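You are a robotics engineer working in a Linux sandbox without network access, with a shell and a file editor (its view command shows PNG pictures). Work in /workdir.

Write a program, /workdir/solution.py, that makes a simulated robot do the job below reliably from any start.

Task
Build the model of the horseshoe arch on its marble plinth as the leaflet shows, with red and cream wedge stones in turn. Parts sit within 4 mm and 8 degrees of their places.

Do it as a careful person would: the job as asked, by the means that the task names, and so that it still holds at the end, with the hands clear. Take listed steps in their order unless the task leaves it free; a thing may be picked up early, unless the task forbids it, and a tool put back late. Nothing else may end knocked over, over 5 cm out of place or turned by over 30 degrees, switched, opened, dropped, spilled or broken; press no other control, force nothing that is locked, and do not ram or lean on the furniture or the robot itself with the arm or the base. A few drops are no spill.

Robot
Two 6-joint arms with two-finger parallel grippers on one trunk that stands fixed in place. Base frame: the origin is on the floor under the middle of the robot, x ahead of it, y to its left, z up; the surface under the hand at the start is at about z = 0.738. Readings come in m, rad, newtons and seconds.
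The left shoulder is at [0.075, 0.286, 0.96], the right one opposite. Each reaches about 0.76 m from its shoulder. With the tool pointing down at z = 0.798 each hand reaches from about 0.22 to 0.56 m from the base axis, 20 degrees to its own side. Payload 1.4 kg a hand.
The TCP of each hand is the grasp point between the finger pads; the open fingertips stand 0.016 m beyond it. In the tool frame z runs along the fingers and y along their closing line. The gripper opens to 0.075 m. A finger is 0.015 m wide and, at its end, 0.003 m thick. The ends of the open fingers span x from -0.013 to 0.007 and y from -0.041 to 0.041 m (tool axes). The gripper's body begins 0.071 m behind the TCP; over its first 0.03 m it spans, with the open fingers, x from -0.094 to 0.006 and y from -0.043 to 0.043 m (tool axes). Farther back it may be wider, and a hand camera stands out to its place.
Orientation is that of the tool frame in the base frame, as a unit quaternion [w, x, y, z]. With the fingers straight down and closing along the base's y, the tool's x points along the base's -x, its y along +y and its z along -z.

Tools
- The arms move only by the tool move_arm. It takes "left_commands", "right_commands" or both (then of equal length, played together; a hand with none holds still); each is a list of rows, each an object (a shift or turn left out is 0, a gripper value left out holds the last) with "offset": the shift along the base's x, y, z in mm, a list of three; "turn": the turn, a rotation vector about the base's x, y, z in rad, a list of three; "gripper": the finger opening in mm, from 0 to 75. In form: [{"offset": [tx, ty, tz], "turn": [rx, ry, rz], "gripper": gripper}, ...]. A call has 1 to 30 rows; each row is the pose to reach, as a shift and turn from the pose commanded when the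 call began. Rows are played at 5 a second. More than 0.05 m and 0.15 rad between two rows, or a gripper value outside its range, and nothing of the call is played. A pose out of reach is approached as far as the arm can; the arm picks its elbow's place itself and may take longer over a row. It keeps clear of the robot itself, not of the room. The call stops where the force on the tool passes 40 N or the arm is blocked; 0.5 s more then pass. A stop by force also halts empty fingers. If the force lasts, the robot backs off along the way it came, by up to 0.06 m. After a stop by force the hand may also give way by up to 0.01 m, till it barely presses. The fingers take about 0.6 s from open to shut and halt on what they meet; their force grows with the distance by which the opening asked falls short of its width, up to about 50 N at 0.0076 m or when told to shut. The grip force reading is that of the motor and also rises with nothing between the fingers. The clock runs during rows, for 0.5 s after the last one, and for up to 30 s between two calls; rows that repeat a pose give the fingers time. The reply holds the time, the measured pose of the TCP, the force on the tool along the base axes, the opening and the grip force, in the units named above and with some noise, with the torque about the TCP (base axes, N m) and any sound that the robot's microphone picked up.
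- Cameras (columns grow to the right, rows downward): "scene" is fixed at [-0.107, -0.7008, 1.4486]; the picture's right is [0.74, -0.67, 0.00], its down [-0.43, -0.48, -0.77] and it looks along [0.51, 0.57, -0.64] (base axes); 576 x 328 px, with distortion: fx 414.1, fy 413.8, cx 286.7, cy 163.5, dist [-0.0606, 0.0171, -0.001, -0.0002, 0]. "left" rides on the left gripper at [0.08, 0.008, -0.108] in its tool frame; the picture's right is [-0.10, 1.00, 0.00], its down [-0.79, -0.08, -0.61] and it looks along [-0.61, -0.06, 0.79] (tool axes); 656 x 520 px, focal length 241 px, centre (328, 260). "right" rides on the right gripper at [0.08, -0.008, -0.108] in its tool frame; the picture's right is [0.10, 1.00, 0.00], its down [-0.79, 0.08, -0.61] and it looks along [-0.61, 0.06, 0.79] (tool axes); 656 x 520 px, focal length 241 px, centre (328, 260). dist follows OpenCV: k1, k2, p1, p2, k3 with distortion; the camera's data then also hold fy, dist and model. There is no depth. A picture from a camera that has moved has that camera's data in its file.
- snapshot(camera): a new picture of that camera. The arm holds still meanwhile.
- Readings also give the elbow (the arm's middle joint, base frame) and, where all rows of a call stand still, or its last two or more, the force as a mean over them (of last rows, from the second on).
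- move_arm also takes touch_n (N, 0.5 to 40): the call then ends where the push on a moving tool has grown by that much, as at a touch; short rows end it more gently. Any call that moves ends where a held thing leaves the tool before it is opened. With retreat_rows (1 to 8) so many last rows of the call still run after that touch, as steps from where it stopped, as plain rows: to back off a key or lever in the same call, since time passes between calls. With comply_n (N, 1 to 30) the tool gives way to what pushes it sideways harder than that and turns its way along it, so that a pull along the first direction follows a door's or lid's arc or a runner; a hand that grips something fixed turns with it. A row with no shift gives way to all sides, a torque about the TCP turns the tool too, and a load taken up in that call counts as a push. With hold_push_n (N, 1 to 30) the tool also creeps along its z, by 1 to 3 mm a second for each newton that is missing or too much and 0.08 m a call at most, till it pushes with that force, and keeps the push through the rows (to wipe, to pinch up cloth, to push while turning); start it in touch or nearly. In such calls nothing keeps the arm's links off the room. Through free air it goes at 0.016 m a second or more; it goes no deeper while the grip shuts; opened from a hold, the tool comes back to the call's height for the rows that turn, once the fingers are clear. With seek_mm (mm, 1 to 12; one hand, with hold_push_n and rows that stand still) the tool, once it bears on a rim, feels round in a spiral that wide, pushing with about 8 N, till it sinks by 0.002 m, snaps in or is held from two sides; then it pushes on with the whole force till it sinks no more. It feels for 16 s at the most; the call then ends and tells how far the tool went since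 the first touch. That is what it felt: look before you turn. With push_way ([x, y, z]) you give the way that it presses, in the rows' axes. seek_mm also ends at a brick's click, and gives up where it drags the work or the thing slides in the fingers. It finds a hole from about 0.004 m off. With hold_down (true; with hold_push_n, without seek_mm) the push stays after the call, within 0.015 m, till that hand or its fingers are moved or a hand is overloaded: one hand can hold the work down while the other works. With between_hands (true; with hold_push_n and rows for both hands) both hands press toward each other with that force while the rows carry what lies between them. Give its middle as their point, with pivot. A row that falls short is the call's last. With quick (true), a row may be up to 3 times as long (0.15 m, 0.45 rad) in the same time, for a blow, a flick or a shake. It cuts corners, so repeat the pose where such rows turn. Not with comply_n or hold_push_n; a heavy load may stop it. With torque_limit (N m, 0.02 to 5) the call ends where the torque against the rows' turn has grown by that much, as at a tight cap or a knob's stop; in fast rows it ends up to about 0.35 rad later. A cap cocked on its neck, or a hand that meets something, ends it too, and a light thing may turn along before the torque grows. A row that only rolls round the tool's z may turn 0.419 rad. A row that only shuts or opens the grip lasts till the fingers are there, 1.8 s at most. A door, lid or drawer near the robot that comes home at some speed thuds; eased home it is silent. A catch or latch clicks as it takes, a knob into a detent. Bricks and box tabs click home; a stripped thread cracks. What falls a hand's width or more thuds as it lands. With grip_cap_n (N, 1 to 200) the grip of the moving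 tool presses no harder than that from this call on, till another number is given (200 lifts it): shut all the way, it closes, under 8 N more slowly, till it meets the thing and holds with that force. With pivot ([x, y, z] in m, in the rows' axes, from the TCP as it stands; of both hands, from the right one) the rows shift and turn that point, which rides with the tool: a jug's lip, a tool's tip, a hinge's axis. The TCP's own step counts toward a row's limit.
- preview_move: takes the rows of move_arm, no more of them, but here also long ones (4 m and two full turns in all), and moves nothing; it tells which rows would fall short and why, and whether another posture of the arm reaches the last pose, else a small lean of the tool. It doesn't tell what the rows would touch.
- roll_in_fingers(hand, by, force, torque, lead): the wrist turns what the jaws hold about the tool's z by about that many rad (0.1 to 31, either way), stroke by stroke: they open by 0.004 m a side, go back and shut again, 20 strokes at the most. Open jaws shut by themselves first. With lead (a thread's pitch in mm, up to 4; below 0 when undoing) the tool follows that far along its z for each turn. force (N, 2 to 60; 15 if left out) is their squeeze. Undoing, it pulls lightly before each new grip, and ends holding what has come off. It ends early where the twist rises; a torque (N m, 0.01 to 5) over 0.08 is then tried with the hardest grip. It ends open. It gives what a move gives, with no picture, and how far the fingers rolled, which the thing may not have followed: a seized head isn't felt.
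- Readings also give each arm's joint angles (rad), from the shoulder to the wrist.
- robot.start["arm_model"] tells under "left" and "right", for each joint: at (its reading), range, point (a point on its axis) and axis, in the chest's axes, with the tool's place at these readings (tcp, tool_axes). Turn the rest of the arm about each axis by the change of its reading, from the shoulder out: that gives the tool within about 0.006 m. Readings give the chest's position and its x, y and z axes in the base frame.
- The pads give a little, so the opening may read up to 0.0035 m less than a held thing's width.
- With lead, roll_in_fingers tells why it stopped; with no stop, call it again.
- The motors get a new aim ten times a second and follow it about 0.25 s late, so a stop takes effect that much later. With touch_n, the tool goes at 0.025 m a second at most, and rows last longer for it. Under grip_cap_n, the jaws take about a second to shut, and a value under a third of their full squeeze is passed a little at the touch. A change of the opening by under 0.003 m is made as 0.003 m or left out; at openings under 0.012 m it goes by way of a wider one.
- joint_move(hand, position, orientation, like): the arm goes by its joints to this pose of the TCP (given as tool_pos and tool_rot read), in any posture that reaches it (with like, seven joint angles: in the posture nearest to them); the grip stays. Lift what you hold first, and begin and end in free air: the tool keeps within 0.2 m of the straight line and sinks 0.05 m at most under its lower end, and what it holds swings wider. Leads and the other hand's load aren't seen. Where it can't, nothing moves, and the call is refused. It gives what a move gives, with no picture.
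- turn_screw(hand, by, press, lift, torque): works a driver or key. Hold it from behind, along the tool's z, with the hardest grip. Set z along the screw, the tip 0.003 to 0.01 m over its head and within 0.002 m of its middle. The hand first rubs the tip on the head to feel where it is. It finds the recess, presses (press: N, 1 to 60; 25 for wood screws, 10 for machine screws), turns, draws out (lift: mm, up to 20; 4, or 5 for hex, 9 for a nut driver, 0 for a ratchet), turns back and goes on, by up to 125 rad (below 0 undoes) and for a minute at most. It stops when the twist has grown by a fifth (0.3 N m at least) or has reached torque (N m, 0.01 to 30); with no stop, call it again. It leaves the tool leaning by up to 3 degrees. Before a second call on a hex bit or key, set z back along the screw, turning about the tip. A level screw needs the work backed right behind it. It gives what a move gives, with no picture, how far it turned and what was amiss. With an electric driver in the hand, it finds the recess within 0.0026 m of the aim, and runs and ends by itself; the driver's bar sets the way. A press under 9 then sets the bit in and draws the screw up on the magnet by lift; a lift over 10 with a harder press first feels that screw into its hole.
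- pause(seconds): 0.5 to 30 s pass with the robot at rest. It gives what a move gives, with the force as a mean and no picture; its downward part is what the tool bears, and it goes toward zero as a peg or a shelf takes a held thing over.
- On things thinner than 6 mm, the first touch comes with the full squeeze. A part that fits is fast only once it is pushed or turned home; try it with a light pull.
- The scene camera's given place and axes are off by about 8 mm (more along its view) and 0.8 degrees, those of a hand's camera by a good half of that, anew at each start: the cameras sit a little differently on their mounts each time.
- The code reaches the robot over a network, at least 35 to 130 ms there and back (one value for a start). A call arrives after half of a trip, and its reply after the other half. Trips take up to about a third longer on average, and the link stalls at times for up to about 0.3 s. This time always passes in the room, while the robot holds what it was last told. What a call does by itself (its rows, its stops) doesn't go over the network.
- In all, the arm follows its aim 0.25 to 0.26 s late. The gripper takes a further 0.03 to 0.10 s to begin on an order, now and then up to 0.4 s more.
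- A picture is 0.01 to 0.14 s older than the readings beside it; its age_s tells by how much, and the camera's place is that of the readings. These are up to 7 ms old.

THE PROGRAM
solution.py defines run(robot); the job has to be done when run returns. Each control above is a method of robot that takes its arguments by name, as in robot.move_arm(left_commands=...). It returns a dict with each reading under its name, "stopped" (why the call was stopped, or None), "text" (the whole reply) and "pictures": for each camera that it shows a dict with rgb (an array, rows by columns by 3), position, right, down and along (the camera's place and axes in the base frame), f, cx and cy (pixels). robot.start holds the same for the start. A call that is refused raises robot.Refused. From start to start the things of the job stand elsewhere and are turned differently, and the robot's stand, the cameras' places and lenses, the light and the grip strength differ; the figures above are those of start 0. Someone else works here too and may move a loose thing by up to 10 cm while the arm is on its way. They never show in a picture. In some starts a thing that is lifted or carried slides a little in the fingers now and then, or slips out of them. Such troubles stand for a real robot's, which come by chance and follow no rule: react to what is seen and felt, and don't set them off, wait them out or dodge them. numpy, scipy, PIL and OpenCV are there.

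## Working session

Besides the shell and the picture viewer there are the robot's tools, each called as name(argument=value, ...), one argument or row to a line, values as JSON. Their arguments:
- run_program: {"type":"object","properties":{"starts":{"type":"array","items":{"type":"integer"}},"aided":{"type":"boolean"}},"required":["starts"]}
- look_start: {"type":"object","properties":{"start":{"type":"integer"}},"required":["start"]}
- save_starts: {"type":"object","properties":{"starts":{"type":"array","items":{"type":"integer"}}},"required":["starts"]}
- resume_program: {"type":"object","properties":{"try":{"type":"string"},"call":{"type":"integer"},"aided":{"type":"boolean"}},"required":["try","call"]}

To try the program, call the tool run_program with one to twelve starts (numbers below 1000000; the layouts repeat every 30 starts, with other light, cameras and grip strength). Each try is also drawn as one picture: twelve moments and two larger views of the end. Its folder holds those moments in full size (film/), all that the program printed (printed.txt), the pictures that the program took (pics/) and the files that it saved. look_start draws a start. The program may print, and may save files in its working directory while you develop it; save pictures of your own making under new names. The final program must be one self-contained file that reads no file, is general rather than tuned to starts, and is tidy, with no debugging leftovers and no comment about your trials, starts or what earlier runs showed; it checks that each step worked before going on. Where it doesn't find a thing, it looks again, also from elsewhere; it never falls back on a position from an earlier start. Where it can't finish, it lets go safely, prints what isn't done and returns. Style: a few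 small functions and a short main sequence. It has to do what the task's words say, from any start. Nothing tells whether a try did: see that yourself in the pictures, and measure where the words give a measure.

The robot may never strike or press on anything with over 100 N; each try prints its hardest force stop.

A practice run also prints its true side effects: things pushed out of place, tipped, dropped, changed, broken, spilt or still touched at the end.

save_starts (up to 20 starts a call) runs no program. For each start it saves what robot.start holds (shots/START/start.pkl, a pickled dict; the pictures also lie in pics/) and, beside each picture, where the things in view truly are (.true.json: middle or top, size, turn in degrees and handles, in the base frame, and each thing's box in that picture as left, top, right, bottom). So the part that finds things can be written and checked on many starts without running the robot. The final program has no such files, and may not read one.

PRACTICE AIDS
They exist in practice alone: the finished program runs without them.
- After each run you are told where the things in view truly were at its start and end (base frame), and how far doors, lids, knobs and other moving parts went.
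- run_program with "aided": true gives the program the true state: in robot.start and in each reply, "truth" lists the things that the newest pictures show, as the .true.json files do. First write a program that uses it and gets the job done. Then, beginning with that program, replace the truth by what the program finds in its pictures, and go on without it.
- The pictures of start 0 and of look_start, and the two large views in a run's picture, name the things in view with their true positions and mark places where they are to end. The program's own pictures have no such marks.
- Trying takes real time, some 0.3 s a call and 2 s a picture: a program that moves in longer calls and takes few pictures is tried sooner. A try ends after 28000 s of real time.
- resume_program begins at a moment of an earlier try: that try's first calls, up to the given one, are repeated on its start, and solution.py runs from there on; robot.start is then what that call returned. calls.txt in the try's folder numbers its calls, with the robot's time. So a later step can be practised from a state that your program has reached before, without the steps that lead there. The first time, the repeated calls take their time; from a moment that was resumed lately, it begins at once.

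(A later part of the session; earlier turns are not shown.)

```bash
cd /workdir/dev; for r in 031_start92 032_start94 035_start103 036_start62; do echo == $r; grep -v "END seat" ../runs/$r/log.txt | cut -c1-170 | head -70; done; grep -n "DEV DROP" -B3 ../runs/024_start103/log.txt | grep -E "place|pick|DROP" | cut -c1-120
```

```text
== 031_start92
 476  1018    1  == advance
 476  1018    1  look_at [ 536.  102. 1001.] 
 478  1021    2   pic1 r off [ 2.4  1.9 -1.4] [-3.  3.  1.] w43.6 n17 mar 0.71/0.1 cre 0.82/1.0 red 0.56/0.3 LOW cream[540. 106.] 
 478  1021    3  look_at [ 360. -314.  763.] 
 480  1026    4   find_plinth 
 480  1026    4   pic2 r off [ 2.1 -0.3 -0.1] [-2.  2.  7.] w43.6 n17 mar 0.47/0.5 cre 0.82/1.0 red 0.67/0.5  
 480  1026    4  look_at [360. 446. 763.] 
 484  1032    5   pic3 l off [-2.2  3.1  1.5] [ 8. -1. 11.] w43.6 n17 mar 0.74/0.4 red 0.66/1.0 spr 0.60/0.1  
 484  1032    5  look_at [ 640. -334.  763.] 
 487  1038    9   pic4 r off [-1.3 -0.4  2.3] [ 3. -0. -0.] w43.6 n17  
 487  1038    9  look_at [640. 466. 763.] 
 490  1047    9   pic5 l off [-3.   2.   2.5] [ 2. -5. 11.] w43.6 n17 mar 0.66/0.1 red 0.72/1.0  
 490  1047    9  look_at [300.  66. 763.] 
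 492  1051   16   pic6 l off [ 1.4 -0.3 -1.2] [-2. -5.  6.] w43.6 n17 mar 0.95/0.5 cre 0.77/0.6 red 0.86/0.6  
 492  1051   16  look_at [610.  66. 763.] 
 494  1060   19   pic7 l off [-2.5 -2.2  2. ] [ 4. -3. -1.] w43.6 n17 mar 0.60/0.4 cre 0.11/0.8 red 0.19/0.5 LOW cream[539. 106.] red[547. 111.] 
 494  1060   20  look_at [ 490. -554.  763.] 
 497  1070   21   pic8 r off [-1.7  0.9  1.1] [-0.  6. -5.] w43.6 n17  
 497  1070   21  look_at [490. 686. 763.] 
 500  1075   24   pic9 l off [-0.5 -1.3 -0.7] [2. 0. 1.] w43.6 n17  
 500  1075   24  look_at [490.  66. 938.] 
 502  1082   27   pic10 l off [ 3.9  2.6 -0.4] [ 0. -7.  8.] w43.6 n17 mar 0.81/0.5 cre 0.86/0.9 cre 0.22/0.8 LOW cream[539. 106.] 
 502  1082   28  look_at [522.  96. 969.] 
 505  1093   29   pic11 r off [-2.4 -2.3 -0.3] [-6.  4. -9.] w43.6 n18 mar 0.85/0.2 cre 0.85/0.9 red 0.70/0.7  
 505  1093   29  inspect [tympanum[489.  67.] red[432.  22.] red[547. 111.] cream[439.  28.] cream[540. 106.]] 
 505  1093   29   look_at [489.  67. 929.] None [ 338.  264. 1008.] 
 508  1102   30    pic12 l off [-2.3  2.7  0.4] [ 7.  5. 12.] w43.6 n18 mar 0.86/0.2 red 0.75/0.8 cre 0.14/0.5  
 508  1102   30   look_at [547. 111. 931.] None [ 338.  264. 1008.] 
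 510  1106   31    pic13 l off [ 0.9  0.9 -1.3] [2. 4. 3.] w43.6 n18 mar 1.06/0.1 red 0.82/0.8 cre 0.92/0.8  
 510  1106   32    arch s8[-0.4,-1.2,0.6]0m100 s9[-0.7,-1.5,0.8]1m84 s10[-4.5,-2.5,0.7]5m86 s11[-0.7,-1.,,0.4]0m92 s12[-2.6,-2.,,0.1]1m78
 510  1106   32  push_home red[550. 114.] 
 510  1106   32   -> False
 510  1106   32  set_aside cream[542. 107.] 
 510  1106   32   plan_transfer [left right] [cream[542. 107.]] [] 
 510  1106   34    -> [[] []]
 510  1106   34   -> False
 510  1106   34  plan_transfer [left right] [red[550. 114.]] [seat10] 
 510  1106   34   -> [[] []]
 510  1106   34  free red[550. 114.] 
 510  1106   34   make_room red[550. 114.] 
 510  1106   34    blockers [left right] red[550. 114.] 
 510  1106   37     -> []
 510  1106   37    -> False
 510  1106   37   set_aside red[550. 114.] 
 510  1106   37    plan_transfer [left right] [red[550. 114.]] [] 
 510  1106   39     -> [[] []]
 510  1106   39    -> False
 510  1106   39   -> False
 510  1106   39  PRINT Not in place: red wedge stone, cream wedge stone, red wedge stone, red wedge stone, cream wedge stone, cream wedge stone, red wedge stone
== 032_start94
 358   762    1  == advance
 358   762    1  look_at [470.  31. 999.] 
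 360   765    2   pic1 l off [ 0.7 -1.5  0.2] [ -1.  -8. -12.] w51.0 n17 mar 0.91/0.5 spr 0.80/1.0 cap 0.52/0.6  
 360   765    2  look_at [ 384. -382.  763.] 
 364   773    3   pic2 r off [-1.2 -2.4  0.6] [ -3.  -6. -10.] w43.9 n17 mar 0.72/0.5 cre 0.78/1.0 red 0.68/1.0  
 364   773    3  look_at [384. 378. 763.] 
 367   778    5   pic3 l off [-1.9  2.1  0.4] [ 6. -2.  8.] w51.0 n18 mar 0.80/0.5 cre 0.91/1.0 red 0.68/1.0  
 367   778    5  look_at [384.  80. 756.] 
 369   784    6   pic4 l off [0.2 0.9 0.7] [-5.  0.  1.] w51.0 n18 mar 0.85/0.4 spr 0.81/0.4 cap 0.58/0.3  
 369   784    7  inspect [springer[510. -70.] springer[516.  65.]] 
 369   784    7   look_at [513.  -3. 888.] None [ 264.   10. 1008.] 
 371   788    8    pic5 l off [ 1.1  0.4 -2.7] [8. 7. 2.] w51.0 n18 mar 0.81/0.4 spr 0.84/1.0 spr 0.81/1.0  
 371   788    8    arch s6[0.3,-0.1,-0.1]0m83 s7[0.1,-0.,-0.3]0m82
 371   788    8  plan_transfer [left right] [tympanum[384.  80.]] [seat8] 
 371   788    8   -> [[] []]
 371   788    8  free tympanum[384.  80.] 
 371   788    8   make_room tympanum[384.  80.] 
 371   788    8    blockers [left right] tympanum[384.  80.] 
 371   788    8     -> []
 371   788    8    -> False
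 371   788    8   raise_panel tympanum[384.  80.] 
 373   793    8    !! SETBACK a pose was out of reach
 373   793    8  PRINT Setback: a pose was out of reach
 373   793    8  == advance
 373   793    8  plan_transfer [left right] [tympanum[384.  80.]] [seat8] 
 373   793    9   -> [[] []]
 373   793    9  free tympanum[384.  80.] 
 373   793    9   make_room tympanum[384.  80.] 
 373   793    9    blockers [left right] tympanum[384.  80.] 
 373   793    9     -> []
 373   793    9    -> False
 373   793    9   raise_panel tympanum[384.  80.] 
 376   798    9    !! SETBACK a pose was out of reach
 376   798    9  PRINT Setback: a pose was out of reach
 376   798    9  == advance
 376   798    9  plan_transfer [left right] [tympanum[384.  80.]] [seat8] 
 376   798    9   -> [[] []]
 376   798    9  free tympanum[384.  80.] 
 376   798    9   make_room tympanum[384.  80.] 
 376   798    9    blockers [left right] tympanum[384.  80.] 
 376   798    9     -> []
 376   798    9    -> False
 376   798    9   raise_panel tympanum[384.  80.] 
 379   803    9    !! SETBACK a pose was out of reach
 379   803    9  PRINT Setback: a pose was out of reach
 379   803    9  == advance
 379   803    9  plan_transfer [left right] [tympanum[384.  80.]] [seat8] 
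 379   803    9   -> [[] []]
 379   803    9  free tympanum[384.  80.] 
 379   803    9   make_room tympanum[384.  80.] 
 379   803    9    blockers [left right] tympanum[384.  80.] 
 379   803   10     -> []
 379   803   10    -> False
 379   803   10   raise_panel tympanum[384.  80.] 
 382   808   10    !! SETBACK a pose was out of reach
 382   808   10  PRINT Setback: a pose was out of reach
 382   808   10  == advance
 382   808   10  plan_transfer [left right] [tympanum[384.  80.]] [seat8] 
 382   808   10   -> [[] []]
 382   808   10  free tympanum[384.  80.] 
 382   808   10   make_room tympanum[384.  80.] 
 382   808   10    blockers [left right] tympanum[384.  80.] 
 382   808   10     -> []
 382   808   10    -> False
 382   808   10   raise_panel tympanum[384.  80.] 
 385   813   10    !! SETBACK a pose was out of reach
 385   813   10  PRINT Setback: a pose was out of reach
 385   813   10  == advance
 385   813   10  plan_transfer [left right] [tympanum[384.  80.]] [seat8] 
 385   813   10   -> [[] []]
== 035_start103
 620  1478    1  == advance
 620  1478    1  look_at [ 366. -447.  763.] 
 623  1485    4   pic1 r off [-1.7 -2.1  0.7] [ -4.  -5. -13.] w43.6 n18 mar 0.67/0.4 spr 0.76/0.3 red 0.76/1.0  
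 623  1485    4  look_at [366. 313. 763.] 
 626  1491    4   pic2 l off [-0.7  3.5  1.6] [ 5. -8.  8.] w43.6 n18 mar 0.79/0.6 red 0.65/0.7 cre 0.78/0.9  
 626  1491    4  look_at [ 646. -467.  763.] 
 629  1498    6   pic3 r off [-1.7 -2.7  1.8] [-1.  1. -0.] w43.6 n19 cre 0.74/1.0  
 629  1498    6  look_at [ 687. -126.  757.] 
 631  1502    6   pic4 r off [ 1.9 -4.2 -4. ] [ -2.   7. -15.] w43.6 n19 mar 0.88/0.2 red 0.63/0.9 cre 0.58/1.0  
 631  1502    7  inspect 
 631  1502    7   look_at [495. -64. 943.] None [ 246.  -70. 1008.] 
 633  1506    7    pic5 r off [-0.8 -1.7  1.1] [-3.  5.  0.] w43.6 n19 mar 0.95/0.2 cre 0.73/0.7 red 0.79/0.6  
 633  1506    8    arch s8[0.7,-1.5,0.6]0m113 s9[1.2,-1.6,0.6]0m93 s10[0.3,-1.7,0.6]0m75 s11[0.2,-1.6,-0.1]0m87 s12[0.5,-1.5,0.1]0m80 s13[0.3,-1.6,-0.5]0m88 s14[1.1,-1.7,
 633  1506    8  plan_transfer [left right] [cream[ 687. -125.]] [seat15] 
 633  1506   11   -> [[St(cream [ 687. -125.  757.] wide) St(cream [497. -92. 975.])] [1193]]
 633  1506   11  pick St(cream [ 687. -125.  757.] wide) 1193 right tilt 42 grip [ 3.5  0.  14. ] w30 cost 6.3 q [16. 70. 51. 17. 94.  5.]
 633  1506   11   !! SETBACK there is no free way for the arm
 633  1506   11  PRINT Setback: there is no free way for the arm
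 633  1506   11  == advance
 633  1506   11  plan_transfer [left right] [cream[ 687. -125.]] [seat15] 
 633  1506   14   -> [[St(cream [ 687. -125.  757.] wide) St(cream [497. -92. 975.])] [1193]]
 633  1506   14  pick St(cream [ 687. -125.  757.] wide) 1193 right tilt 42 grip [ 3.5  0.  14. ] w30 cost 8.3 q [16. 70. 51. 17. 94.  5.]
 633  1506   15   !! SETBACK there is no free way for the arm
 633  1506   15  PRINT Setback: there is no free way for the arm
 633  1506   15  == advance
 633  1506   15  plan_transfer [left right] [cream[ 687. -125.]] [seat15] 
 633  1506   18   -> [[St(cream [ 687. -125.  757.] wide) St(cream [497. -92. 975.])] [1493]]
 633  1506   18  pick St(cream [ 687. -125.  757.] wide) 1493 right tilt 42 grip [-3.5  0.  14. ] w30 cost 8.6 q [ 13.  69.  52.  17.  81. -10.]
 635  1524   20   pic6 r off [-0.7 -1.4  0.4] [ 0.  2. -3.] w74.6 n19 cre 0.77/1.0  
 638  1531   20   pic7 r off [-1.1  0.4  0.9] [-2.  2. -0.] w74.6 n19 cre 0.71/1.0  
 641  1537   20   pic8 r off [-2.5  2.2 -6. ] [-0.  6.  3.] w29.7 n19 cre 0.50/0.7  load [ 4.2  0.3 -2.7 13.1 21.1 10.5]
 641  1537   20  == advance
 641  1537   20  plan_transfer [left right] [cream[ 688. -120.]] [seat15] 
 641  1537   21   -> [[St(cream [ 688. -120.  788.]) St(cream [497. -92. 975.])] [1681]]
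 641  1537   21  place St(cream [497. -92. 975.]) 1681 right tilt 63 grip [ 8.5  0.2 17.5] w30 cost 6.2 q [  7.  32.  74.  57.  30. -71.]
 643  1542   22   pic9 r off [-0.6  2.6 -3.5] [-0.  5.  2.] w29.7 n19 cre 0.71/0.8 red 0.81/0.6  load [  7.2   0.2   1.7  -2.3 288.7   9.1]
 643  1542   22   !! SETBACK the cream wedge stone slid in the fingers
 643  1542   22  PRINT Setback: the cream wedge stone slid in the fingers
 643  1542   22  == advance
 643  1542   22  plan_transfer [left right] [cream[495. -97.]] [seat15] 
 643  1542   25   -> [[St(cream [ 495.  -97. 1019.]) St(cream [ 500. -333.  751.]) St(cream [497. -92. 975.])] [1681 1133]]
 643  1542   25  place St(cream [ 500. -333.  751.]) 1681 right tilt 22 grip [-10.7  -0.2  11.2] w30 cost 3.2 q [-19.  58.  75.  54.  73.  72.]
 646  1555   26   pic10 r off [1.1 3.2 1.2] [ 5. -2.  6.] w29.7 n19 mar 0.51/0.1 cre 0.90/0.8  load [  7.4   0.1   1.4  -3.3 308.8 -16.7]
 651  1563   28   pic11 r off [-2.5  2.6 -4.2] [ 3. 11.  0.] w43.6 n19 cre 0.96/1.0  
 651  1563   28  == advance
 651  1563   28  plan_transfer [left right] [cream[ 500. -335.]] [seat15] 
 651  1563   31   -> [[St(cream [ 500. -335.  751.]) St(cream [497. -92. 975.])] [1191]]
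 651  1563   31  pick St(cream [ 500. -335.  751.]) 1191 right tilt 26 grip [ 3.5  0.  14. ] w30 cost 2.7 q [-21.  65.  67.  59.  69.  66.]
 653  1569   32   pic12 r off [-0.9  0.3  2.7] [-4.  7.  3.] w43.6 n19 cre 0.88/1.0  
 656  1577   32   pic13 r off [-1.5 -0.6 -0. ] [ 1.  8. -3.] w43.6 n19 cre 0.60/1.0  
 659  1581   32   pic14 r off [-1.9 -0.3 -3.4] [ 2. 10. -2.] w29.5 n19 cre 0.92/0.7  load [ -0.3   0.1   1.3  -0.3 -15.4 -13.7]
 659  1581   32  == advance
 659  1581   32  plan_transfer [left right] [cream[ 498. -336.]] [seat15] 
 659  1581   32   -> [[St(cream [ 498. -336.  788.]) St(cream [497. -91. 975.])] [1681]]
 659  1581   32  place St(cream [497. -91. 975.]) 1681 right tilt 73 grip [-4.9  0.1 14.5] w30 cost 6.6 q [  6.  31.  82.  45.  20. -66.]
 662  1591   34   pic15 r off [ 2.  -2.  -0.7] [-3.  9. -6.] w29.5 n19 cre 0.81/0.7 red 0.73/0.7  load [ -0.3   0.1   1.5   0.8 -16.1 -13.4]
 664  1596   34   pic16 r off [ 1.  -0.1 -0.8] [ 5. -0. -1.] w29.5 n19 cre 0.80/0.4 red 0.75/0.6  load [ -0.4   0.1   1.5   0.7 -16.8 -13.6]
 666  1599   35   pic17 r off [ 0.9  0.8 -1.5] [ 4. -1.  1.] w29.5 n19 cre 0.85/0.3 red 0.87/0.6  load [ -0.3   0.1   1.5   0.8 -15.7 -13.8]
 666  1599   35   advance_to right [ 0. -0.  3.] [  1. -81. 997.] 0.002 
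 668  1603   35    pic18 r off [-0.3  0.9 -0.4] [ 6.  4. -1.] w29.5 n19 cre 0.77/0.2 red 0.81/0.6  load [ -0.3   0.1   1.5   1.  -14.1 -13.9]
 668  1603   35    -> True
 673  1608   35   pic19 r off [-1.4  2.2 -0.7] [0. 3. 0.] w43.6 n19 cre 0.68/0.6 red 0.76/0.6  
 673  1608   35   inspect [right] 
 673  1608   35    look_at [495. -66. 946.] [right] [ 247.  -69. 1008.] 
 675  1614   36     pic20 r off [ 1.6  0.  -1.1] [-4.  9. -4.] w43.6 n19 mar 0.98/0.1 cre 0.77/0.8 red 0.81/0.6  
 675  1614   36     arch s8[0.7,-1.5,0.6]0m114 s9[1.2,-1.6,0.7]0m88 s10[0.3,-1.6,0.5]0m81 s11[0.3,-1.7,-0.1]0m77 s12[0.7,-1.6,0.1]1m77 s13[0.3,-1.9,0.1]2m83 s14[0.9,-1.6,
 675  1614   36  == advance
== 036_start62
 664  1507    2  == advance
 664  1507    2  plan_transfer [left right] [cream[594.  60.]] [seat15] 
 664  1507    2   -> [[] []]
 664  1507    2  free cream[594.  60.] 
 664  1507    2   make_room cream[594.  60.] 
 664  1507    2    blockers [left right] cream[594.  60.] 
 664  1507    3     -> []
 664  1507    3    -> False
 664  1507    4   shove cream[594.  60.] 
 667  1524    8    pic1 r off [ 1.6 -2.9  1.4] [-2. -1. -7.] w0.0 n18 mar 0.53/0.3 cre 0.84/1.0 sha 0.91/0.5  
 669  1528    8    pic2 r off [0.5 0.4 0.2] [-1. -0.  2.] w0.0 n18 mar 0.38/0.2 cre 0.74/0.7 foo 0.84/0.4  
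 672  1534    9    forget cream[629.  75.] 
 672  1534    9    !! SETBACK the cream wedge stone had to be shoved
 672  1534    9  PRINT Setback: the cream wedge stone had to be shoved
 672  1534    9  == advance
 672  1534    9  look_at [629.  75. 763.] 
 674  1537   13   pic3 r off [-1.5  3.  -4.2] [-1.  4. 12.] w0.0 n18 mar 0.73/0.4 cre 0.92/0.9 red 0.82/0.7  
 674  1537   14  look_at [619.  73. 751.] 
 677  1550   15   pic4 l off [-2.   3.7  3.3] [ 0. -1.  9.] w43.7 n18 mar 0.59/0.5 red 0.95/0.2 cre 0.89/0.5  
 677  1550   15  inspect 
 677  1550   15   look_at [511.  98. 943.] None [ 365.  300. 1008.] 
 679  1553   15    pic5 l off [-1.3 -1.4 -2.9] [ 5. 12. -0.] w43.7 n18 mar 0.78/0.2 cre 0.31/0.8 red 0.81/0.5 LOW cream[529. 110.] 
 679  1553   16    arch s8[0.1,-1.3,0.6]0m115 s9[-0.4,-1.,,0.5]0m88 s10[0.8,-1.5,0.4]0m82 s11[-0.5,-0.8,0.3]0m88 s12[0.7,-1.7,0.1]1m88 s13[-0.5,-0.7,-0.6]1m73 s14[0.4,-1.
 679  1553   16  plan_transfer [left right] [cream[620.  73.]] [seat15] 
 679  1553   16   -> [[] []]
 679  1553   16  free cream[620.  73.] 
 679  1553   16   make_room cream[620.  73.] 
 679  1553   16    blockers [left right] cream[620.  73.] 
 679  1553   17     -> []
 679  1553   17    -> False
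 679  1553   17   shove cream[620.  73.] 
 682  1568   21    pic6 r off [ 3.1 -2.5  5.8] [  4. -11. -11.] w0.0 n18 mar 0.57/0.3 cre 0.74/1.0 sha 0.65/1.0  
 684  1573   21    pic7 r off [ 1.3 -0.1  2.4] [ 2. -1. -2.] w0.0 n18 mar 0.30/0.3 cre 0.70/0.7 foo 0.74/1.0  
 687  1579   21    forget cream[655.  88.] 
 687  1579   21    !! SETBACK the cream wedge stone had to be shoved
 687  1579   21  PRINT Setback: the cream wedge stone had to be shoved
 687  1579   21  == advance
 687  1579   21  look_at [655.  88. 763.] 
 689  1582   24   pic8 r off [ 1.2  2.9 -2.3] [-6.  3.  6.] w0.0 n18 mar 0.75/0.3 red 0.85/0.7 cre 0.93/0.9  
 689  1582   25  look_at [649.  84. 751.] 
 692  1594   26   pic9 l off [-3.   1.2  1.5] [ 4. -0. 10.] w43.7 n18 mar 0.61/0.4 cre 0.75/0.5 red 0.89/0.6  
 692  1594   26  inspect 
 692  1594   26   look_at [511.  98. 943.] None [ 366.  300. 1008.] 
 694  1597   27    pic10 l off [ 0.6 -2.3 -1.9] [ 6. 10. -4.] w43.7 n18 mar 0.80/0.2 cre 0.74/0.7 red 0.78/0.6  
 694  1597   27    arch s8[0.1,-1.2,0.6]0m115 s9[-0.4,-0.8,0.5]0m82 s10[0.8,-1.6,0.4]0m92 s11[-0.4,-0.7,0.3]0m85 s12[0.6,-1.7,0.1]1m90 s13[-0.6,-0.6,-0.6]1m72 s14[0.2,-1.
 694  1597   27  plan_transfer [left right] [cream[649.  84.]] [seat15] 
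 694  1597   41   -> [[St(cream [649.  84. 751.] wide) St(cream [ 467. -200.  757.]) St(cream [488.  81. 975.])] [1204 956]]
 694  1597   41  pick St(cream [649.  84. 751.] wide) 1204 right tilt 56 grip [-8.  0. 14.] w30 cost 9.3 q [ 29.  75.  50.  -0.  72. -12.]
 697  1622   42   pic11 r off [1.4 0.3 7.2] [ 1. -1. -4.] w75.0 n18 mar 0.36/0.2 cre 0.75/1.0 sha 0.65/0.8  
 700  1629   42   pic12 r off [0.7 0.1 0.5] [ 0. -0.  1.] w75.0 n18 mar 0.47/0.2 cre 0.71/1.0 foo 0.74/1.0  
 702  1635   42   forget cream[649.  84.] 
 703  1637   42   !! SETBACK the cream wedge stone was not between the fingers
 703  1637   42  PRINT Setback: the cream wedge stone was not between the fingers
 703  1637   42  == advance
 703  1637   42  look_at [649.  84. 763.] 
 705  1640   45   pic13 r off [-1.7  3.1 -5.3] [-1.  3.  8.] w75.0 n18 mar 0.70/0.3 cre 0.92/0.9 red 0.87/0.7  
 705  1640   46  look_at [660. 101. 751.] 
 708  1652   47   pic14 l off [-1.3  3.1 -0.5] [ 2. -1. 11.] w43.7 n18 mar 0.66/0.4 red 0.90/0.5 red 0.92/0.3  
 708  1652   47  inspect 
 708  1652   47   look_at [511.  98. 943.] None [ 366.  300. 1008.] 
 710  1654   48    pic15 l off [-1.2 -1.5 -1.4] [ 6.  2. -3.] w43.7 n18 mar 0.76/0.2 cre 0.73/0.7 red 0.78/0.6  
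 710  1654   48    arch s8[0.1,-1.1,0.5]0m118 s9[-0.3,-0.7,0.5]0m85 s10[0.7,-1.5,0.4]0m85 s11[-0.3,-0.6,0.3]0m86 s12[0.7,-1.6,0.1]1m89 s13[-0.5,-0.6,-0.6]1m75 s14[0.4,-1.
 710  1654   48  plan_transfer [left right] [cream[660. 101.]] [seat15] 
 710  1654   48   -> [[] []]
 710  1654   48  free cream[660. 101.] 
 710  1654   48   make_room cream[660. 101.] 
 710  1654   48    blockers [left right] cream[660. 101.] 
 710  1654   49     -> []
 710  1654   49    -> False
 710  1654   49   shove cream[660. 101.] 
71-  93   228   43  place St(foot [496.   5. 760.]) 180 left tilt 42 grip [ 0.4  0.8 12.2] w38 cost 4.3 q [ 36.  43. 102
73:  96   234   44   DEV DROP
96- 114   278   56  place St(shaft [ 497. -139.  776.]) 241 right tilt 24 grip [ 0.3 -0.3 53.3] w23 cost 3.3 q [20. 34. 
98: 117   283   57   DEV DROP
210- 235   526   87  place St(springer [496.   5. 870.]) 360 left tilt 49 grip [ 0.8  0.1 20.6] w30 cost 3.4 q [ 24.  42
211: 236   526   88   DEV DROP
341- 365   806  136  place St(cream [ 497. -131.  943.]) 1561 right tilt 13 grip [-0.4  0.   3.4] w30 cost 3.9 q [ 11.  
342: 366   806  137   DEV DROP
404- 437   968  173  pick St(cream [485. 150. 751.]) 12 left tilt 8 grip [0. 0. 4.] w30 cost 1.6 q [ 22.  53.  79.  42. 
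407: 445   990  174   DEV DROP
481- 524  1212  244  place St(red [ 497. -114.  962.]) 780 left tilt 62 grip [-7.1 -0.2 14. ] w30 cost 6.1 q [ 34.  46. 
482: 525  1212  246   DEV DROP
536- 584  1384  300  place St(cream [496. -41. 975.]) 780 left tilt 68 grip [ 3.8 -0.2 11.6] w30 cost 5.7 q [ 25.  35.  
537: 585  1384  302   DEV DROP
```

```bash
cd /workdir/dev; export OMP_NUM_THREADS=1; cat t5.py; cat sc.py; ls ../runs | sed 's/_.*//' | uniq -c | tr '\n' ' '; ls ../runs/023_start62
```

```text
"""where lost parts came to lie"""
from ts import *
import glob,re
np.set_printoptions(precision=0,suppress=True,linewidth=200)
for run in sorted(glob.glob('/workdir/runs/0[12]*_*')):
    run=run.split('/')[-1]
    try: log=open(f'/workdir/runs/{run}/log.txt').read().split('\n')
    except Exception: continue
    drops=[int(l.split()[0]) for l in log if 'DEV DROP' in l]
    ev=[(int(l.split()[0]),re.search('the (.*) slipped',l).group(1)) for l in log if '!! SETBACK' in l and 'slipped' in l]
    if not ev: continue
    try: TR=list(track(run)); L=replies(run)[1]
    except Exception: continue
    for n,name in ev:
        dev=any(0<=n-d<6 for d in drops)
        if dev and 'all' not in sys.argv: continue
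        r=[l for l in L if l[0]<=n and l[1]=='move_arm' and (l[3]['stopped'] or min(l[3]['left_width'],l[3]['right_width'])<.012) and l[0]>n-5]
        h=list(r[0][2])[0][:-9] if r else None
        seen=[np.array(t['centre']) for m,O,T,P in TR if m<n-1 for t in T if t['name']==name]
        new=[(t,P) for m,O,T,P in TR if m>=n for t in T if t['name']==name and all(norm(t['centre']-s)>.002 for s in seen)]
        t,P=new[0] if new else (None,None)
        print(run,n,'DEV' if dev else '',name.replace('column ','')[:4],np.array(r[0][3][h+'_tool_pos'])*1e3 if r else '','->',*((np.array(t['centre'])*1e3,'local',apply(inv(P),t['centre'])*1e3,'t',t['tilt']) if t else ()))
"""sc.py PREFIX: last true offsets per seat and the setbacks"""
from ts import *
import glob,re
for d in sorted(glob.glob(f'/workdir/runs/{sys.argv[1]}_*')):
    run=d.split('/')[-1]; last={}
    for n,O,T,P in track(run): last.update(O)
    w=sorted(last,key=lambda i:-norm(last[i][0]))[:2]
    print(run[4:],len(last),*[f"s{i}:{norm(last[i][0]):.1f}" for i in w],'yaw %.0f'%max([abs(last[i][2]) for i in last if i>5]+[0]),end=' | ')
    prev=None
    for l in open(d+'/log.txt'):
        if 'PRINT Setback' in l:
            t=l.split('Setback: ')[1].strip().replace('the ','').replace(' wedge stone','')[:45]
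            print(l.split()[0] if t==prev else f"; {t} {l.split()[0]}",end=' '); prev=t
    print()
      1 003       1 004       1 005       1 006       3 007       1 008       1 009       9 010       1 014       3 015       2 016       1 017      10 018      12 019       1 020      12 021       1 022      12 023      12 024       1 025       1 026       1 027       1 028       1 029       1 030       1 031       1 032       1 033       1 034       1 035       1 036 calls.txt
film
film.png
log.txt
ov
pics
printed.txt
replies.pkl
solution.py
state
```

```bash
cd /workdir/dev; cat src/50_planning.py
```

```text
# ---------------------------------------------------------------- planning

GAPE = 14 * MM  # how much wider than a part the fingers open
HOVER = 0.04
TRANSFER_COST = 3
TRUNK = np.concatenate([skin(box(*extent).reshape(-1, 3), 0.015) for extent in (
    ((0, 145), (-430, 430), (790, 870)), ((30, 100), (-25, 25), (870, 1400)),
    ((100, 162), (220, 430), (790, 885)), ((100, 162), (-430, -220), (790, 885)))])
HAND_BALLS = np.array([(x, y, -83, 12) for x in (-83, -64, -44, -24, -5) for y in (-40, -20, 0, 20, 40)]
                      + [(x, 0, -73, 3) for x in range(-92, 5, 5)]
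                      + [(-44, 0, z, 34) for z in (-115, -145, -175)]
                      + [(x, 0, -124, 12) for x in (0, 20, 40, 60)]
                      + [(86, y, -117, 19) for y in (-20, 0, 20)]) * MM
HAND_CORNERS = np.r_[HAND_BALLS[[0, 4, 20, 24, -3, -1]], grid((5.5, -6), (18, -18), [16], [0]) * MM,
                     grid([-95], (18, -18), [-51], [2]) * MM]
SIGHT = np.linspace((0.08, 0, -0.108), PINCH, 30)[4:-4]  # the line from the camera to the fingertips


def finger_balls(width, opening):
    """Points (x, y, z, radius) on the fingers in all places from one opening to the other."""
    corners = np.roll(FINGER_SIDE, 1, 0)[:7] * MM
    line = np.concatenate([np.linspace(a, b, int(norm(b - a) / (4 * MM)) + 1, endpoint=False)
                           for a, b in zip(corners, corners[1:])])
    x, z, thick = line[(line[:, 1] > -0.016) | (np.arange(len(line)) % 2 == 0)].T
    layers = np.linspace(width / 2 + 0 * thick, opening / 2 + thick, 3)
    return np.concatenate([np.c_[x, s * y, z, 2 * MM * (z < -0.016)] for y in layers for s in (1, -1)])


def arm_balls(links):
    """Centres and radii of balls round the forearm and the wrist."""
    places = {2: [(-0.03, 0, 0), (-0.06, 0, 0.06), (-0.06, 0, 0.11), (-0.06, 0, 0.16), (-0.06, 0, 0.2)],
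              3: [(0, 0, 0), (-0.04, 0, 0.035), (-0.062, 0, WRIST)]}
    centres = np.concatenate([apply(links[:, i], points) for i, points in places.items()], 1)
    return centres, np.full(centres.shape[1], 0.044)


def leeway(q):
    return np.minimum(q - LOWEST, HIGHEST - q).min(-1)


def surface(things):
    return np.concatenate([TRUNK] + [apply(thing.pose(), thing.kind.shape.skin) for thing in things])


def arm_surface(arm):
    links = arm.links_now()
    centres = np.r_[arm_balls(links[None])[0][0], apply(links[-1], HAND_BALLS[:, :3]), links[:, :3, 3]]
    return (centres[:, None] + 0.05 * unit(RANDOM.normal(size=(60, 3)))).reshape(-1, 3)


class Room:
    """What an arm must not touch: the table, and surfaces given as points."""

    def __init__(self, *surfaces):
        self.tree = cKDTree(np.concatenate(surfaces), leafsize=32)

    def clearance(self, links, balls, enough):
        """For each posture, the gap between the room and the arm with these balls on its tool.

        Where the tool is the only link given, only the hand is checked.
        """
        gap = np.full(len(links), float(enough))
        hand = [HAND_BALLS[-10:], HAND_BALLS[25:-10], HAND_BALLS[:25], balls[::5], balls]
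        for group in [None] * (links.shape[1] > 1) + hand:
            for some in np.array_split(np.flatnonzero(gap > 0), len(gap) // 500 + 1):
                centres, radii = arm_balls(links[some]) if group is None else (
                    apply(links[some, -1], group[:, :3]), group[:, 3])
                distance = self.tree.query(centres, eps=0.03, distance_upper_bound=enough + radii.max())[0]
                height = (centres[..., 2] - TABLE) * np.where(radii > 0, 1, 2.2)  # fingertips may go lower
                gap[some] = np.minimum(gap[some], (np.minimum(distance, height) - radii).min(1))
        return gap.clip(min=0)

    def blinds(self, tools):
        """For each tool pose, whether the room keeps the camera from seeing the fingertips."""
        return np.isfinite(self.tree.query(apply(tools, SIGHT), distance_upper_bound=3 * MM)[0]).any(1)


def route(arm, room, start, goal, balls):
    """Joint postures from start to goal, by way of a raised posture near each, or None."""
    def raised(q):
        T = arm.links(q)[-1]
        inward = unit((arm.socket - T)[:3, 3] * (1, 1, 0))
        shifts = grid([0.03, 0.07, 0.12, 0.18, 0.25, 0.32], [0, 0.12]) @ [Z, inward]
        return [q, *arm.joints_for(moved(T, shifts)).clip(LOWEST + 0.08, HIGHEST - 0.08)]

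    def leg(a, b):
        ends = link_poses(arm.side, np.array([a, b]))
        length = norm(ends[0, -1, :3, 3] - ends[1, -1, :3, 3]) + 0.1 * norm(b - a)
        gap = room.clearance(arm.links(np.linspace(a, b, int(length / 0.012) + 2)), balls, 0.035)
        floor = np.clip(min(gap[0] if a is start else 1, gap[-1] if b is goal else 1) - 1.5 * MM, None, 8 * MM)
        return length * (1 + 25 * np.mean((1 - gap / 0.035) ** 2)) if gap.min() > floor else np.inf

    best = (np.inf, None)
    firsts, lasts = [(leg(start, a), a) for a in raised(start)], [(leg(b, goal), b) for b in raised(goal)]
    for (up, a), (down, b) in sorted(product(firsts, lasts), key=lambda pair: pair[0][0] + pair[1][0]):
        if up + down + 0.2 * norm(b - a) < best[0]:
            best = min(best, (up + leg(a, b) + down, [start, a, b, goal]), key=lambda way: way[0])
    return best[1]


class Station:
    """A pose at which a part is taken or left, with the cost of each arm and grasp there.

    The shifts lead in from free air.  The owner is the part that is taken, or the seat.  A wide
    station is turned against its part, which the fingers turn square as they shut from wide open.
    """

    def __init__(self, kind, T, arms, room, shifts=(HOVER * Z, 0 * Z), cost=0, owner=None, wide=False):
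        self.kind, self.pose, self.arms, self.room = kind, T, arms, room
        self.shifts, self.owner, self.wide, self.checked = np.array(shifts), owner, wide, False
        self.again = self  # the station at which the part is taken after it was left here
        tools = T @ kind.likes @ kind.grasps[:, None]
        usable = tools[..., 2, 2] < -0.2
        if isinstance(owner, Seat):
            usable = (tools[..., 2, 2] < 0.3) & (kind.costs[:, None] < 2)
        usable &= (tools[..., 2, :3] @ HAND_CORNERS[:, :3].T - HAND_CORNERS[:, 3]).min(2) + tools[..., 2, 3] > (
            TABLE + MM - self.shifts[:, 2].min())
        self.costs = np.full((len(arms), *usable.shape), np.inf, np.float32)
        for costs, arm in zip(self.costs, arms):
            q = arm.joints_for(self.path(tools[usable]))
            free, needed = leeway(q).min(0), 0.04 * kind.margins[usable.nonzero()[0]]
            costs[usable] = np.where(free > needed, 2 * np.exp(-free.clip(0) / 0.1), np.inf)
            costs[usable] += (0.7 / q[..., 2].min(0)) ** 4  # a stretched arm is unsteady
            for failed in arm.failures:
                costs += 2 * np.exp(-(((tools - failed) * (3, 3, 3, 30)) ** 2).sum((2, 3)))
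        tilt = np.arccos(-tools[..., 2, 2].clip(-1, 1))
        self.costs += cost + TRANSFER_COST / 2 + kind.costs[:, None] + 0.4 * tilt ** 2

    def path(self, tools):
        return tools + (pose(self.shifts) - np.eye(4))[:, None]

    def check(self):
        """Adds what it costs to come near other things."""
        for (costs, arm), width in product(zip(self.costs, self.arms), set(self.kind.widths)):
            grasp, like = np.nonzero(np.isfinite(costs) & (self.kind.widths == width)[:, None])
            if len(grasp) and not self.checked:
                tools = self.path(self.pose @ self.kind.likes[like] @ self.kind.grasps[grasp])
                q = solve_joints(arm.side, inv(arm.base.pose()) @ tools)
                links = arm.base.pose() @ link_poses(arm.side, q.reshape(-1, 6))
                balls = finger_balls(OPEN, OPEN) if self.wide else finger_balls(width, width + GAPE * bool(width))
                gap = self.room.clearance(links, balls, 12 * MM).reshape(q.shape[:2]).min(0)
                spare = gap / MM - 1.3 - 1.2 * self.kind.margins[grasp]
                costs[grasp, like] += np.where(spare > 0, 2.5 * (1 - gap / (12 * MM)) ** 3 + np.exp(-spare), np.inf)
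                if isinstance(self.owner, Seat) and not self.kind.round:
                    costs[grasp, like] += 1.5 * self.room.blinds(links[-len(grasp):, -1])
        self.checked = True
        return self

    def hold(self, choice):
        """The arm, the tool's pose in the part's frame, and the width, for a choice of grasp."""
        arm, grasp = np.unravel_index(choice, self.costs.shape[:2])
        like = self.kind.likes[self.costs[arm, grasp].argmin()]
        return self.arms[arm], like @ self.kind.grasps[grasp], self.kind.widths[grasp]

    def blame(self, choice):
        """Makes later plans avoid this choice of grasp here."""
        arm, grasp, _ = self.hold(choice)
        arm.failures.append(self.pose @ grasp)


def cheapest_chain(layers):
    """The cheapest way through one station of each layer, as cost, stations and grasps."""
    def leave_and_take(station):
        return station.costs.min(2).ravel(), station.again.costs.min(2).ravel()

    if not all(layers):
        return np.inf, [], []
    tables = {id(layer): np.array([leave_and_take(station) for station in layer]) for layer in layers}
    while True:
        total, trail = np.zeros(len(layers[0])), []
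        for before, after in zip(layers, layers[1:]):
            taken = total[:, None] + tables[id(before)][:, 1]
            left = taken.min(0) + tables[id(after)][:, 0]
            total = left.min(1)
            trail.append((taken.argmin(0), left.argmin(1)))
        if np.isinf(total.min()):
            return np.inf, [], []
        picks, choices = [total.argmin()], []
        for origin, choice in reversed(trail):
            choices.insert(0, choice[picks[0]])
            picks.insert(0, origin[choices[0]])
        if all(layer[i].checked for layer, i in zip(layers, picks)):
            return total.min(), [layer[i] for layer, i in zip(layers, picks)], choices
        for layer, i in zip(layers, picks):
            if not layer[i].checked:
                layer[i].check().again.check()
                tables[id(layer)][i] = leave_and_take(layer[i])


def floor_space(world):
    """A function that tells how much free table there is round points, where the things were laid out."""
    taken = cKDTree(np.concatenate([surface(world.standing()), *world.reserved])[::3, :2])
    return lambda points: np.minimum(taken.query(points[:, :2])[0], world.inside(points) + 0.045)


def free_spots(world, space):
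    """Roomy places on the table that do not lie behind the plinth."""
    cells = world.cells[::3, ::3].reshape(-1, 3) * (1, 1, 0)
    x, y, _ = (cells - world.plinth.middle()).T
    room, spots = space(cells) * (x < np.abs(y) - 0.18), []
    while len(spots) < 20 and room.max() > 0.04:
        spots.append(cells[room.argmax()])
        room[norm(cells - spots[-1], axis=1) < 0.06] = 0
    return spots


def stops_for(world, arms, kind, rests, tips=(), gap=0.5 * MM):
    """Stations at which a part can be let go on the table: in these resting poses, or tipped from the first."""
    room, space, stops = Room(surface(world.standing())), floor_space(world), []
    ways = [(rest, rest) for rest in rests]
    ways += [(kind.resting(-(pose(turn=tip * Y) @ rests[0])[2, :3]), rests[0]) for tip in tips]
    for (rank, spot), (i, (left, rest)) in product(enumerate(free_spots(world, space)), enumerate(ways)):
        cost = min(i, 1) + 0.02 * rank + np.exp((np.min(world.ground, 0)[0] - spot[0]) / 0.04)
        for T in pose(spot) @ spins(Z, 1 if kind.round and abs(left[2, 2]) > 0.99 else 12):
            if space(apply(T @ left, kind.shape.skin[::5])).min() > 0.014:
                stops.append(Station(kind, T @ left, arms, room, (HOVER * Z, gap * Z), cost))
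                if gap > MM or left is not rest:
                    stops[-1].again = Station(kind, T @ rest, arms, room, cost=cost)
    return stops


def sources_for(arms, part, others, shift=0 * Z):
    """Stations at which a part can be taken from the table among these surfaces: square on, or else askew."""
    T, middle, stations = moved(part.pose(), shift), part.middle() + shift, []
    askew = [turn for turn in span(0.6, 0.15) if turn and not part.kind.round]
    for turns, leans, bearable in (([0], [0], 4.5), (askew, [0], 8), ([0], (-1, 1), 8), (askew, (-1, 1), 0)):
        room = turns and Room(others, *[apply(T, part.kind.shape.skin)] * any(turns))
        stations += [Station(part.kind, pose(middle, 0.035 * lean * Y) @ pose(turn=turn * Z) @ pose(-middle) @ T,
                             arms, room, cost=abs(lean) + bool(turn) + 6 * abs(turn), owner=part, wide=bool(turn))
                     for turn, lean in product(turns, leans)]
        if any(station.check().costs.min() < bearable for station in stations):
            break
    return stations


def source_in_hand(arms, part):
    """The station of a part that a hand holds already."""
    kind = part.kind.held_by(inv(part.relative()), part.parent.width)
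    station = Station(kind, part.pose(), arms, None, owner=part)
    station.costs[:], station.checked = np.inf, True
    station.costs[arms.index(part.parent), -1] = 0
    return station


def plan_transfer(world, arms, parts, seats):
    """The stations and grasps by which one of the parts gets to a seat, or with no seats aside."""
    sources, axes = [], world.plinth.pose()[:3, :3].T
    for part in parts:
        others = surface(world.standing(part))
        if part.parent in arms:
            sources.append(source_in_hand(arms, part))
        elif part.parent:
            sources += [Station(part.kind, part.pose(), arms, Room(others), (shifts - shifts[-1]) @ axes, owner=part)
                        for shifts, _ in part.seat.ways[:1]]
        else:
            sources += sources_for(arms, part, others)
    kind, room = sources[0].kind, Room(surface(t for t in world.standing() if not t.parent or t not in parts))
    goals = [Station(kind, world.plinth.pose() @ seat.local, arms, room, shifts @ axes, cost, seat)
             for seat in seats for shifts, cost in seat.ways]
    best = cheapest_chain([sources, goals])
    usual = kind.rests[:2 if kind in STONES else 1]
    tips = () if kind.round or kind is TYMPANUM else (0.25, -0.25)
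    for ways in ((usual,), (kind.rests[:kind.steady] if world.upset else usual, tips), (usual, (), 4 * MM)):
        stops = []
        for count in (1, 2, 3) if any(np.isfinite(source.costs.min()) for source in sources) else ():
            if best[0] > (count + 1.5) * TRANSFER_COST:
                stops = stops or stops_for(world, arms, kind, *ways)
                layers = [sources] + [stops] * count + [goals] * bool(seats)
                best = min(best, cheapest_chain(layers), key=lambda plan: plan[0])
        if best[1]:
            break
    return best[1:]


def cost_to_take(arms, part, others, shift=0 * Z):
    return min(station.check().costs.min() for station in sources_for(arms, part, others, shift))


def plan_shove(world, arms, part):
    """A station beside a part, and the shift by which shut fingers shove it to where it can be taken."""
    others, body = surface(world.standing(part)), apply(part.pose(), part.kind.shape.skin)
    under, best = np.r_[part.middle()[:2], body[:, 2].min()], (np.inf, None, None)
    room, beside, body = Room(others), Room(others, body), body[body[:, 2] > under[2] + 5 * MM]
    gap = min(room.tree.query(body)[0].min(), 4 * MM) - MM
    for length, way in product((0.03, 0.06, 0.1, 0.14), spins(Z, 16)[:, :3, 0]):
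        inside = world.inside(under + np.outer((0, length), way))
        if 60 * length < best[0] and inside[1] > min(inside[0], 0) and room.tree.query(
                np.linspace(body, body + length * way, 12)[:, ::4])[0].min() > gap:
            cost = 60 * length + cost_to_take(arms, part, others, 0.8 * length * way)
            if cost < best[0]:
                start, shift = pose(under + (((body - under) @ way).min() - 0.013) * way), (length + 0.008) * way
                station = Station(BESIDE, start, arms, beside).check()
                station.costs += Station(BESIDE, start, arms, room, (shift / 2, shift, shift + HOVER * Z)).check().costs
                best = min(best, (cost + station.costs.min() - 6, station, shift), key=lambda plan: plan[0])
    return best[1:]


def plan_raising(world, arms, panel):
    """An arm, and tool poses in the frame of the lying panel, that tip it by its upper flange onto its foot."""
    room, hinge, best = Room(surface(world.standing(panel))), 18.45 * MM * Y, (np.inf, None, None)
    for arm, around, slope, roll in product(arms, span(1.2, 0.2), (0.25, 0.35, 0.45), spins(Z, 2)):
        rim = pose(ARCH_CENTRE * MM * Z, around * Y) @ pose(np.multiply((0, -17.2, 61.4), MM))
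        tips = np.r_[0, 0, np.linspace(slope, np.pi / 2, 6)]
        tools = (pose(hinge, np.outer(tips, X)) @ pose(-hinge) @ rim @ pose(turn=np.outer((slope - tips).clip(0), X))
                 @ POINTING_DOWN @ roll @ pose(-PINCH - np.outer(np.arange(8) == 0, 0.03 * Z)))
        q = arm.joints_for(panel.pose() @ tools)
        cost = around ** 2 + 3 * slope + np.exp(-leeway(q).min() / 0.1)
        if cost < best[0] and leeway(q).min() > 0.05 and room.clearance(
                arm.links(q), finger_balls(0, 0.02), 3 * MM).min() >= 3 * MM:
            best = (cost, arm, tools)
    return best[1:]


def blockers(world, arms, part):
    """Loose parts that have to go before this one can be taken."""
    staying = [thing for thing in world.standing() if thing not in world.loose()]
    going = []
    if np.isfinite(cost_to_take(arms, part, surface(staying))):
        for other in sorted(world.loose(), key=lambda other: -norm(other.middle() - part.middle()))[:-1]:
            far = norm(other.middle() - part.middle()) > 0.3
            free = far or np.isfinite(cost_to_take(arms, part, surface(staying + [other])))
            (staying if free else going).append(other)
    return going


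def free_grasps(steps):
    """For each seat from the springers on, the tool poses that the model itself leaves free."""
    ground = pose((1, 0, TABLE))
    built, result = [apply(ground, PLINTH.shape.skin)], []
    for step in steps:
        room = Room(*built)
        for seat in step:
            kind = seat.kind
            built.append(apply(ground @ seat.local, kind.shape.skin))
            if not kind.round:
                tools = (seat.local @ kind.likes @ kind.grasps[kind.costs < 1.2, None]).reshape(-1, 4, 4)
                tools = tools + (pose(seat.ways[-1][0]) - np.eye(4))[:, None]
                balls = finger_balls(kind.widths[0], kind.widths[0] + GAPE)
                gap = room.clearance(ground @ tools[-1, :, None], balls, 4 * MM)
                result.append(tools[0, (gap > 3 * MM) & (tools[0, :, 2, 2] < 0.3)])
    return result


def sweep(start, goal):
    """Points of the table that the plinth passes over between two poses."""
    slab = PLINTH.shape.skin[PLINTH.shape.skin[:, 2] < 2 * MM][::3]
    return np.linspace(apply(start, slab), apply(goal, slab), 5)[1:].reshape(-1, 3)


def plan_stand(world, arms, grasps):
    """A nearby pose in which the arms reach all seats of the plinth, or None if it may stay."""
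    def awkwardness(T):
        return sum(8 / (0.1 + sum((leeway(arm.joints_for(T @ tools)) > 0.07).sum() for arm in arms)) ** 1.5
                   for tools in grasps)

    now = world.plinth.pose()
    best = (awkwardness(now) - 1.5, None)
    if best[0] > 0:
        leaflet = cKDTree(surface([world.leaflet])[:, :2])
        for x, y, turn in grid(span(0.042, 0.0105), span(0.042, 0.021), span(0.36, 0.06)):
            T = moved(now, (x, y, 0), turn * Z)
            if x < 0.005 and np.hypot(x, y) < 0.043 and leaflet.query(sweep(now, T)[:, :2])[0].min() > 0.008:
                cost = awkwardness(T) + abs(turn) + 5 * abs(y) + 0.4 * len(in_the_way(world, sweep(now, T)))
                best = min(best, (cost, T), key=lambda stand: stand[0])
    return best[1]


def in_the_way(world, points):
    tree = cKDTree(points[:, :2])
    return [part for part in world.loose()
            if tree.query(apply(part.pose(), part.kind.shape.corners)[:, :2])[0].min() < 0.012]


def viewpoint(world, arms, point, used, ideal=None):
    """An arm and a tool pose that show the point, not from where it was looked at before.

    The camera comes near the ideal place; with none it looks down from a forearm's length.
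    """
    room, best = Room(surface(world.standing())), (np.inf, None, None)
    for arm in arms:
        turn, radius, z = grid(span(0.9, 0.15), np.arange(0.14, 0.56, 0.04), (1, 1.05, 1.1, 1.15)).T
        outward = pose(turn=np.outer(turn, Z))[:, :3, :3] @ unit((point - arm.socket[:3, 3]) * (1, 1, 0))
        eyes = arm.socket[:3, 3] * (1, 1, 0) + outward * radius[:, None] + np.outer(z, Z)
        rays = unit(point - eyes)
        right = unit(np.cross(Z + outward * 0.7, rays))
        cameras = pose(eyes)
        cameras[:, :3, :3] = np.stack([right, np.cross(rays, right), rays], 2)
        tools = cameras @ pose(turn=-0.36 * X) @ inv(arm.mount)
        q = arm.joints_for(tools)
        costs = 0.08 * norm(q - arm.q, axis=1) + (3 * np.abs(norm(point - eyes, axis=1) - 0.36) + rays[:, 2]
                                                  if ideal is None else 6 * norm(eyes - ideal, axis=1))
        for eye in used:
            costs += np.exp(-(norm(eyes - eye, axis=1) / 0.13) ** 2)
        safe = (tools[:, 2, 3] > 0.92) if world.leaflet else (tools[:, 2, 3] > 1.03) & (radius < 0.31)
        costs[~safe | (leeway(q) < 0.1) | (stretch(q - 0.1) > 0) | (eyes[:, 0] < 0.18)] = np.inf
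        for i in np.argsort(costs):
            if costs[i] < best[0] and not world.hidden(point, eyes[i]) and room.clearance(
                    arm.links(q[i])[None], finger_balls(OPEN, OPEN), 0.05) >= 0.05:
                best = (costs[i], arm, tools[i])
    return best[1:]
```

```bash
cd /workdir/dev; export OMP_NUM_THREADS=1; python t5.py 2>&1 | head -40; sed -n 1,40p st.py
```

```text
018_start61 67  foot [513.  44. 922.] -> [529.  47. 740.] local [-75.  76.   8.] t 0
018_start69 132  capi [ 415. -180.  893.] ->
019_start61 226  tymp [ 485.   43. 1095.] -> [ 558. -183.  769.] local [152. 125.  37.] t 63
019_start62 238  capi [581. -87. 868.] -> [ 624. -152.  748.] local [ 64. 293.  12.] t 0
019_start63 310  spri [ 449. -181.  832.] -> [ 465. -200.  753.] local [306. -95.  18.] t 0
019_start63 634  crea [366. -14. 806.] -> [352. -16. 748.] local [  97. -149.   13.] t 80
019_start67 133  capi [456. 296. 847.] -> [425. 336. 752.] local [-310.  -45.   17.] t 62
019_start69 541  red  [453. -21. 984.] -> [ 370. -342.  750.] local [374. -65.  13.] t 80
021_start76 217  tymp [334. 144. 977.] -> [815. 670.  16.] local [-711.  337. -722.] t 90
021_start79 78  shaf [567. 147. 853.] -> [567. 149. 816.] local [-82. 109.  70.] t 0
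021_start79 164  capi [366. -78. 935.] -> [ 382. -101.  759.] local [ 140. -109.   13.] t 0
021_start79 322  red  [ 432. -131.  814.] -> [360.   8. 796.] local [  29. -115.   50.] t 80
021_start79 566  red  [512. 306. 819.] -> [493. 311. 795.] local [-252.   59.   49.] t 80
021_start84 483  red  [377. -72. 796.] -> [369. -62. 743.] local [  2. -95.  13.] t 80
023_start62 398  spri [ 488. -136.  824.] -> [ 487. -139.  791.] local [152. 180.  55.] t 0
023_start62 629  crea [448. -36. 948.] -> [592.  60. 749.] local [-48.  78.  13.] t 80
023_start69 367  red  [ 494. -220.  801.] -> [252. 190. 789.] local [-148. -220.   52.] t 80
023_start86 352  crea [ 407. -160. 1004.] -> [ 442. -155.  761.] local [173. -21.  15.] t 90
023_start86 817  crea [ 463. -274.  815.] -> [ 454. -301.  759.] local [319. -12.  13.] t 80
024_start93 194  capi [647. 538. 803.] -> [655. 528. 763.] local [-394.  146.   18.] t 62
024_start93 780  red  [540. 398. 760.] -> [541. 401. 758.] local [-285.   16.   13.] t 80
024_start93 808  red  [494. 350. 766.] -> [495. 357. 758.] local [-247.  -36.   13.] t 80
024_start93 1123  red  [489. 355. 768.] -> [486. 352. 758.] local [-244.  -46.   13.] t 80
024_start94 249  capi [ 550. -221.  804.] -> [ 573. -214.  744.] local [213.  69.  12.] t 0
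024_start98 97  shaf [ 623. -241.  847.] -> [ 619. -238.  776.] local [154. 163.  35.] t 0
"""load a checkpoint: from st import *; b=state(run,n)"""
from ctl import *
import sol,hooks,glob,json,time
G=vars(sol)
def state(run,n=None):
    if n is None: n=max(int(f.split('/')[-1][:-4]) for f in glob.glob(f'/workdir/runs/{run}/state/*.pkl'))
    b=hooks.load(G,f'/workdir/runs/{run}/state/{n}.pkl')
    for a in b.arms: a.__dict__.setdefault('failures',[])
    return b
def pictures(run):
    st,L=replies(run); out={}; w={h:st[h+'_width'] for h in SIDES}
    files=[f for f in sorted(glob.glob(f'/workdir/runs/{run}/pics/*.png'),key=lambda f:int(f.split('/')[-1].split('_')[0])) if not f.split('/')[-1].startswith('000')]
    files=files[-sum(l[1]=='snapshot' for l in L):]
    for n,name,kw,r in L:
        if name=='snapshot':
            h=kw['camera']; out[len(out)+1]=(h,r['pictures'][h],files[len(out)],w[h])
        else: w={h:r[h+'_width'] for h in SIDES}
    return out
def see(b,P,i,out=None):
    h,p,f,w=P[i]; p=dict(p,rgb=cv2.imread(f)[...,::-1]); arm=b.arms[h=='right']; arm.width=w
    v=b.world.observe(arm,p)
    if out: cv2.imwrite('/workdir/tmp/m.png',hooks.overlay(G,b.world,v,p['rgb']))
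    return v
def calls(run):
    """call number of each picture"""
    return {i+1:l[0] for i,l in enumerate(l for l in replies(run)[1] if l[1]=='snapshot')}
def checkpoints(run): return sorted(int(f.split('/')[-1][:-4]) for f in glob.glob(f'/workdir/runs/{run}/state/*.pkl'))
np.set_printoptions(precision=1,suppress=True,linewidth=200)
def show(st,ch):
    for i,c in enumerate(ch):
        for s in (st[i].again,st[i+1]):
            arm,g,w=s.hold(c); T=s.pose@g
            print('   ',arm.hand[0],(s.pose[:3,3]*1e3).round(),'down',-s.pose[2,:3],'gap %.1f'%(s.shifts[-1,2]*1e3),'tilt %.0f'%np.degrees(np.arccos(-T[2,2])),'w%.0f'%(w*1e3),'grip',apply(g,PINCH)*1e3,'cost %.1f'%s.costs.min(2).ravel()[c])
def loose(w):
    for p in w.loose(): print('  ',p.kind.name,(p.middle()*1e3).round(),'down',-p.pose()[2,:3],p.confirmed())
```

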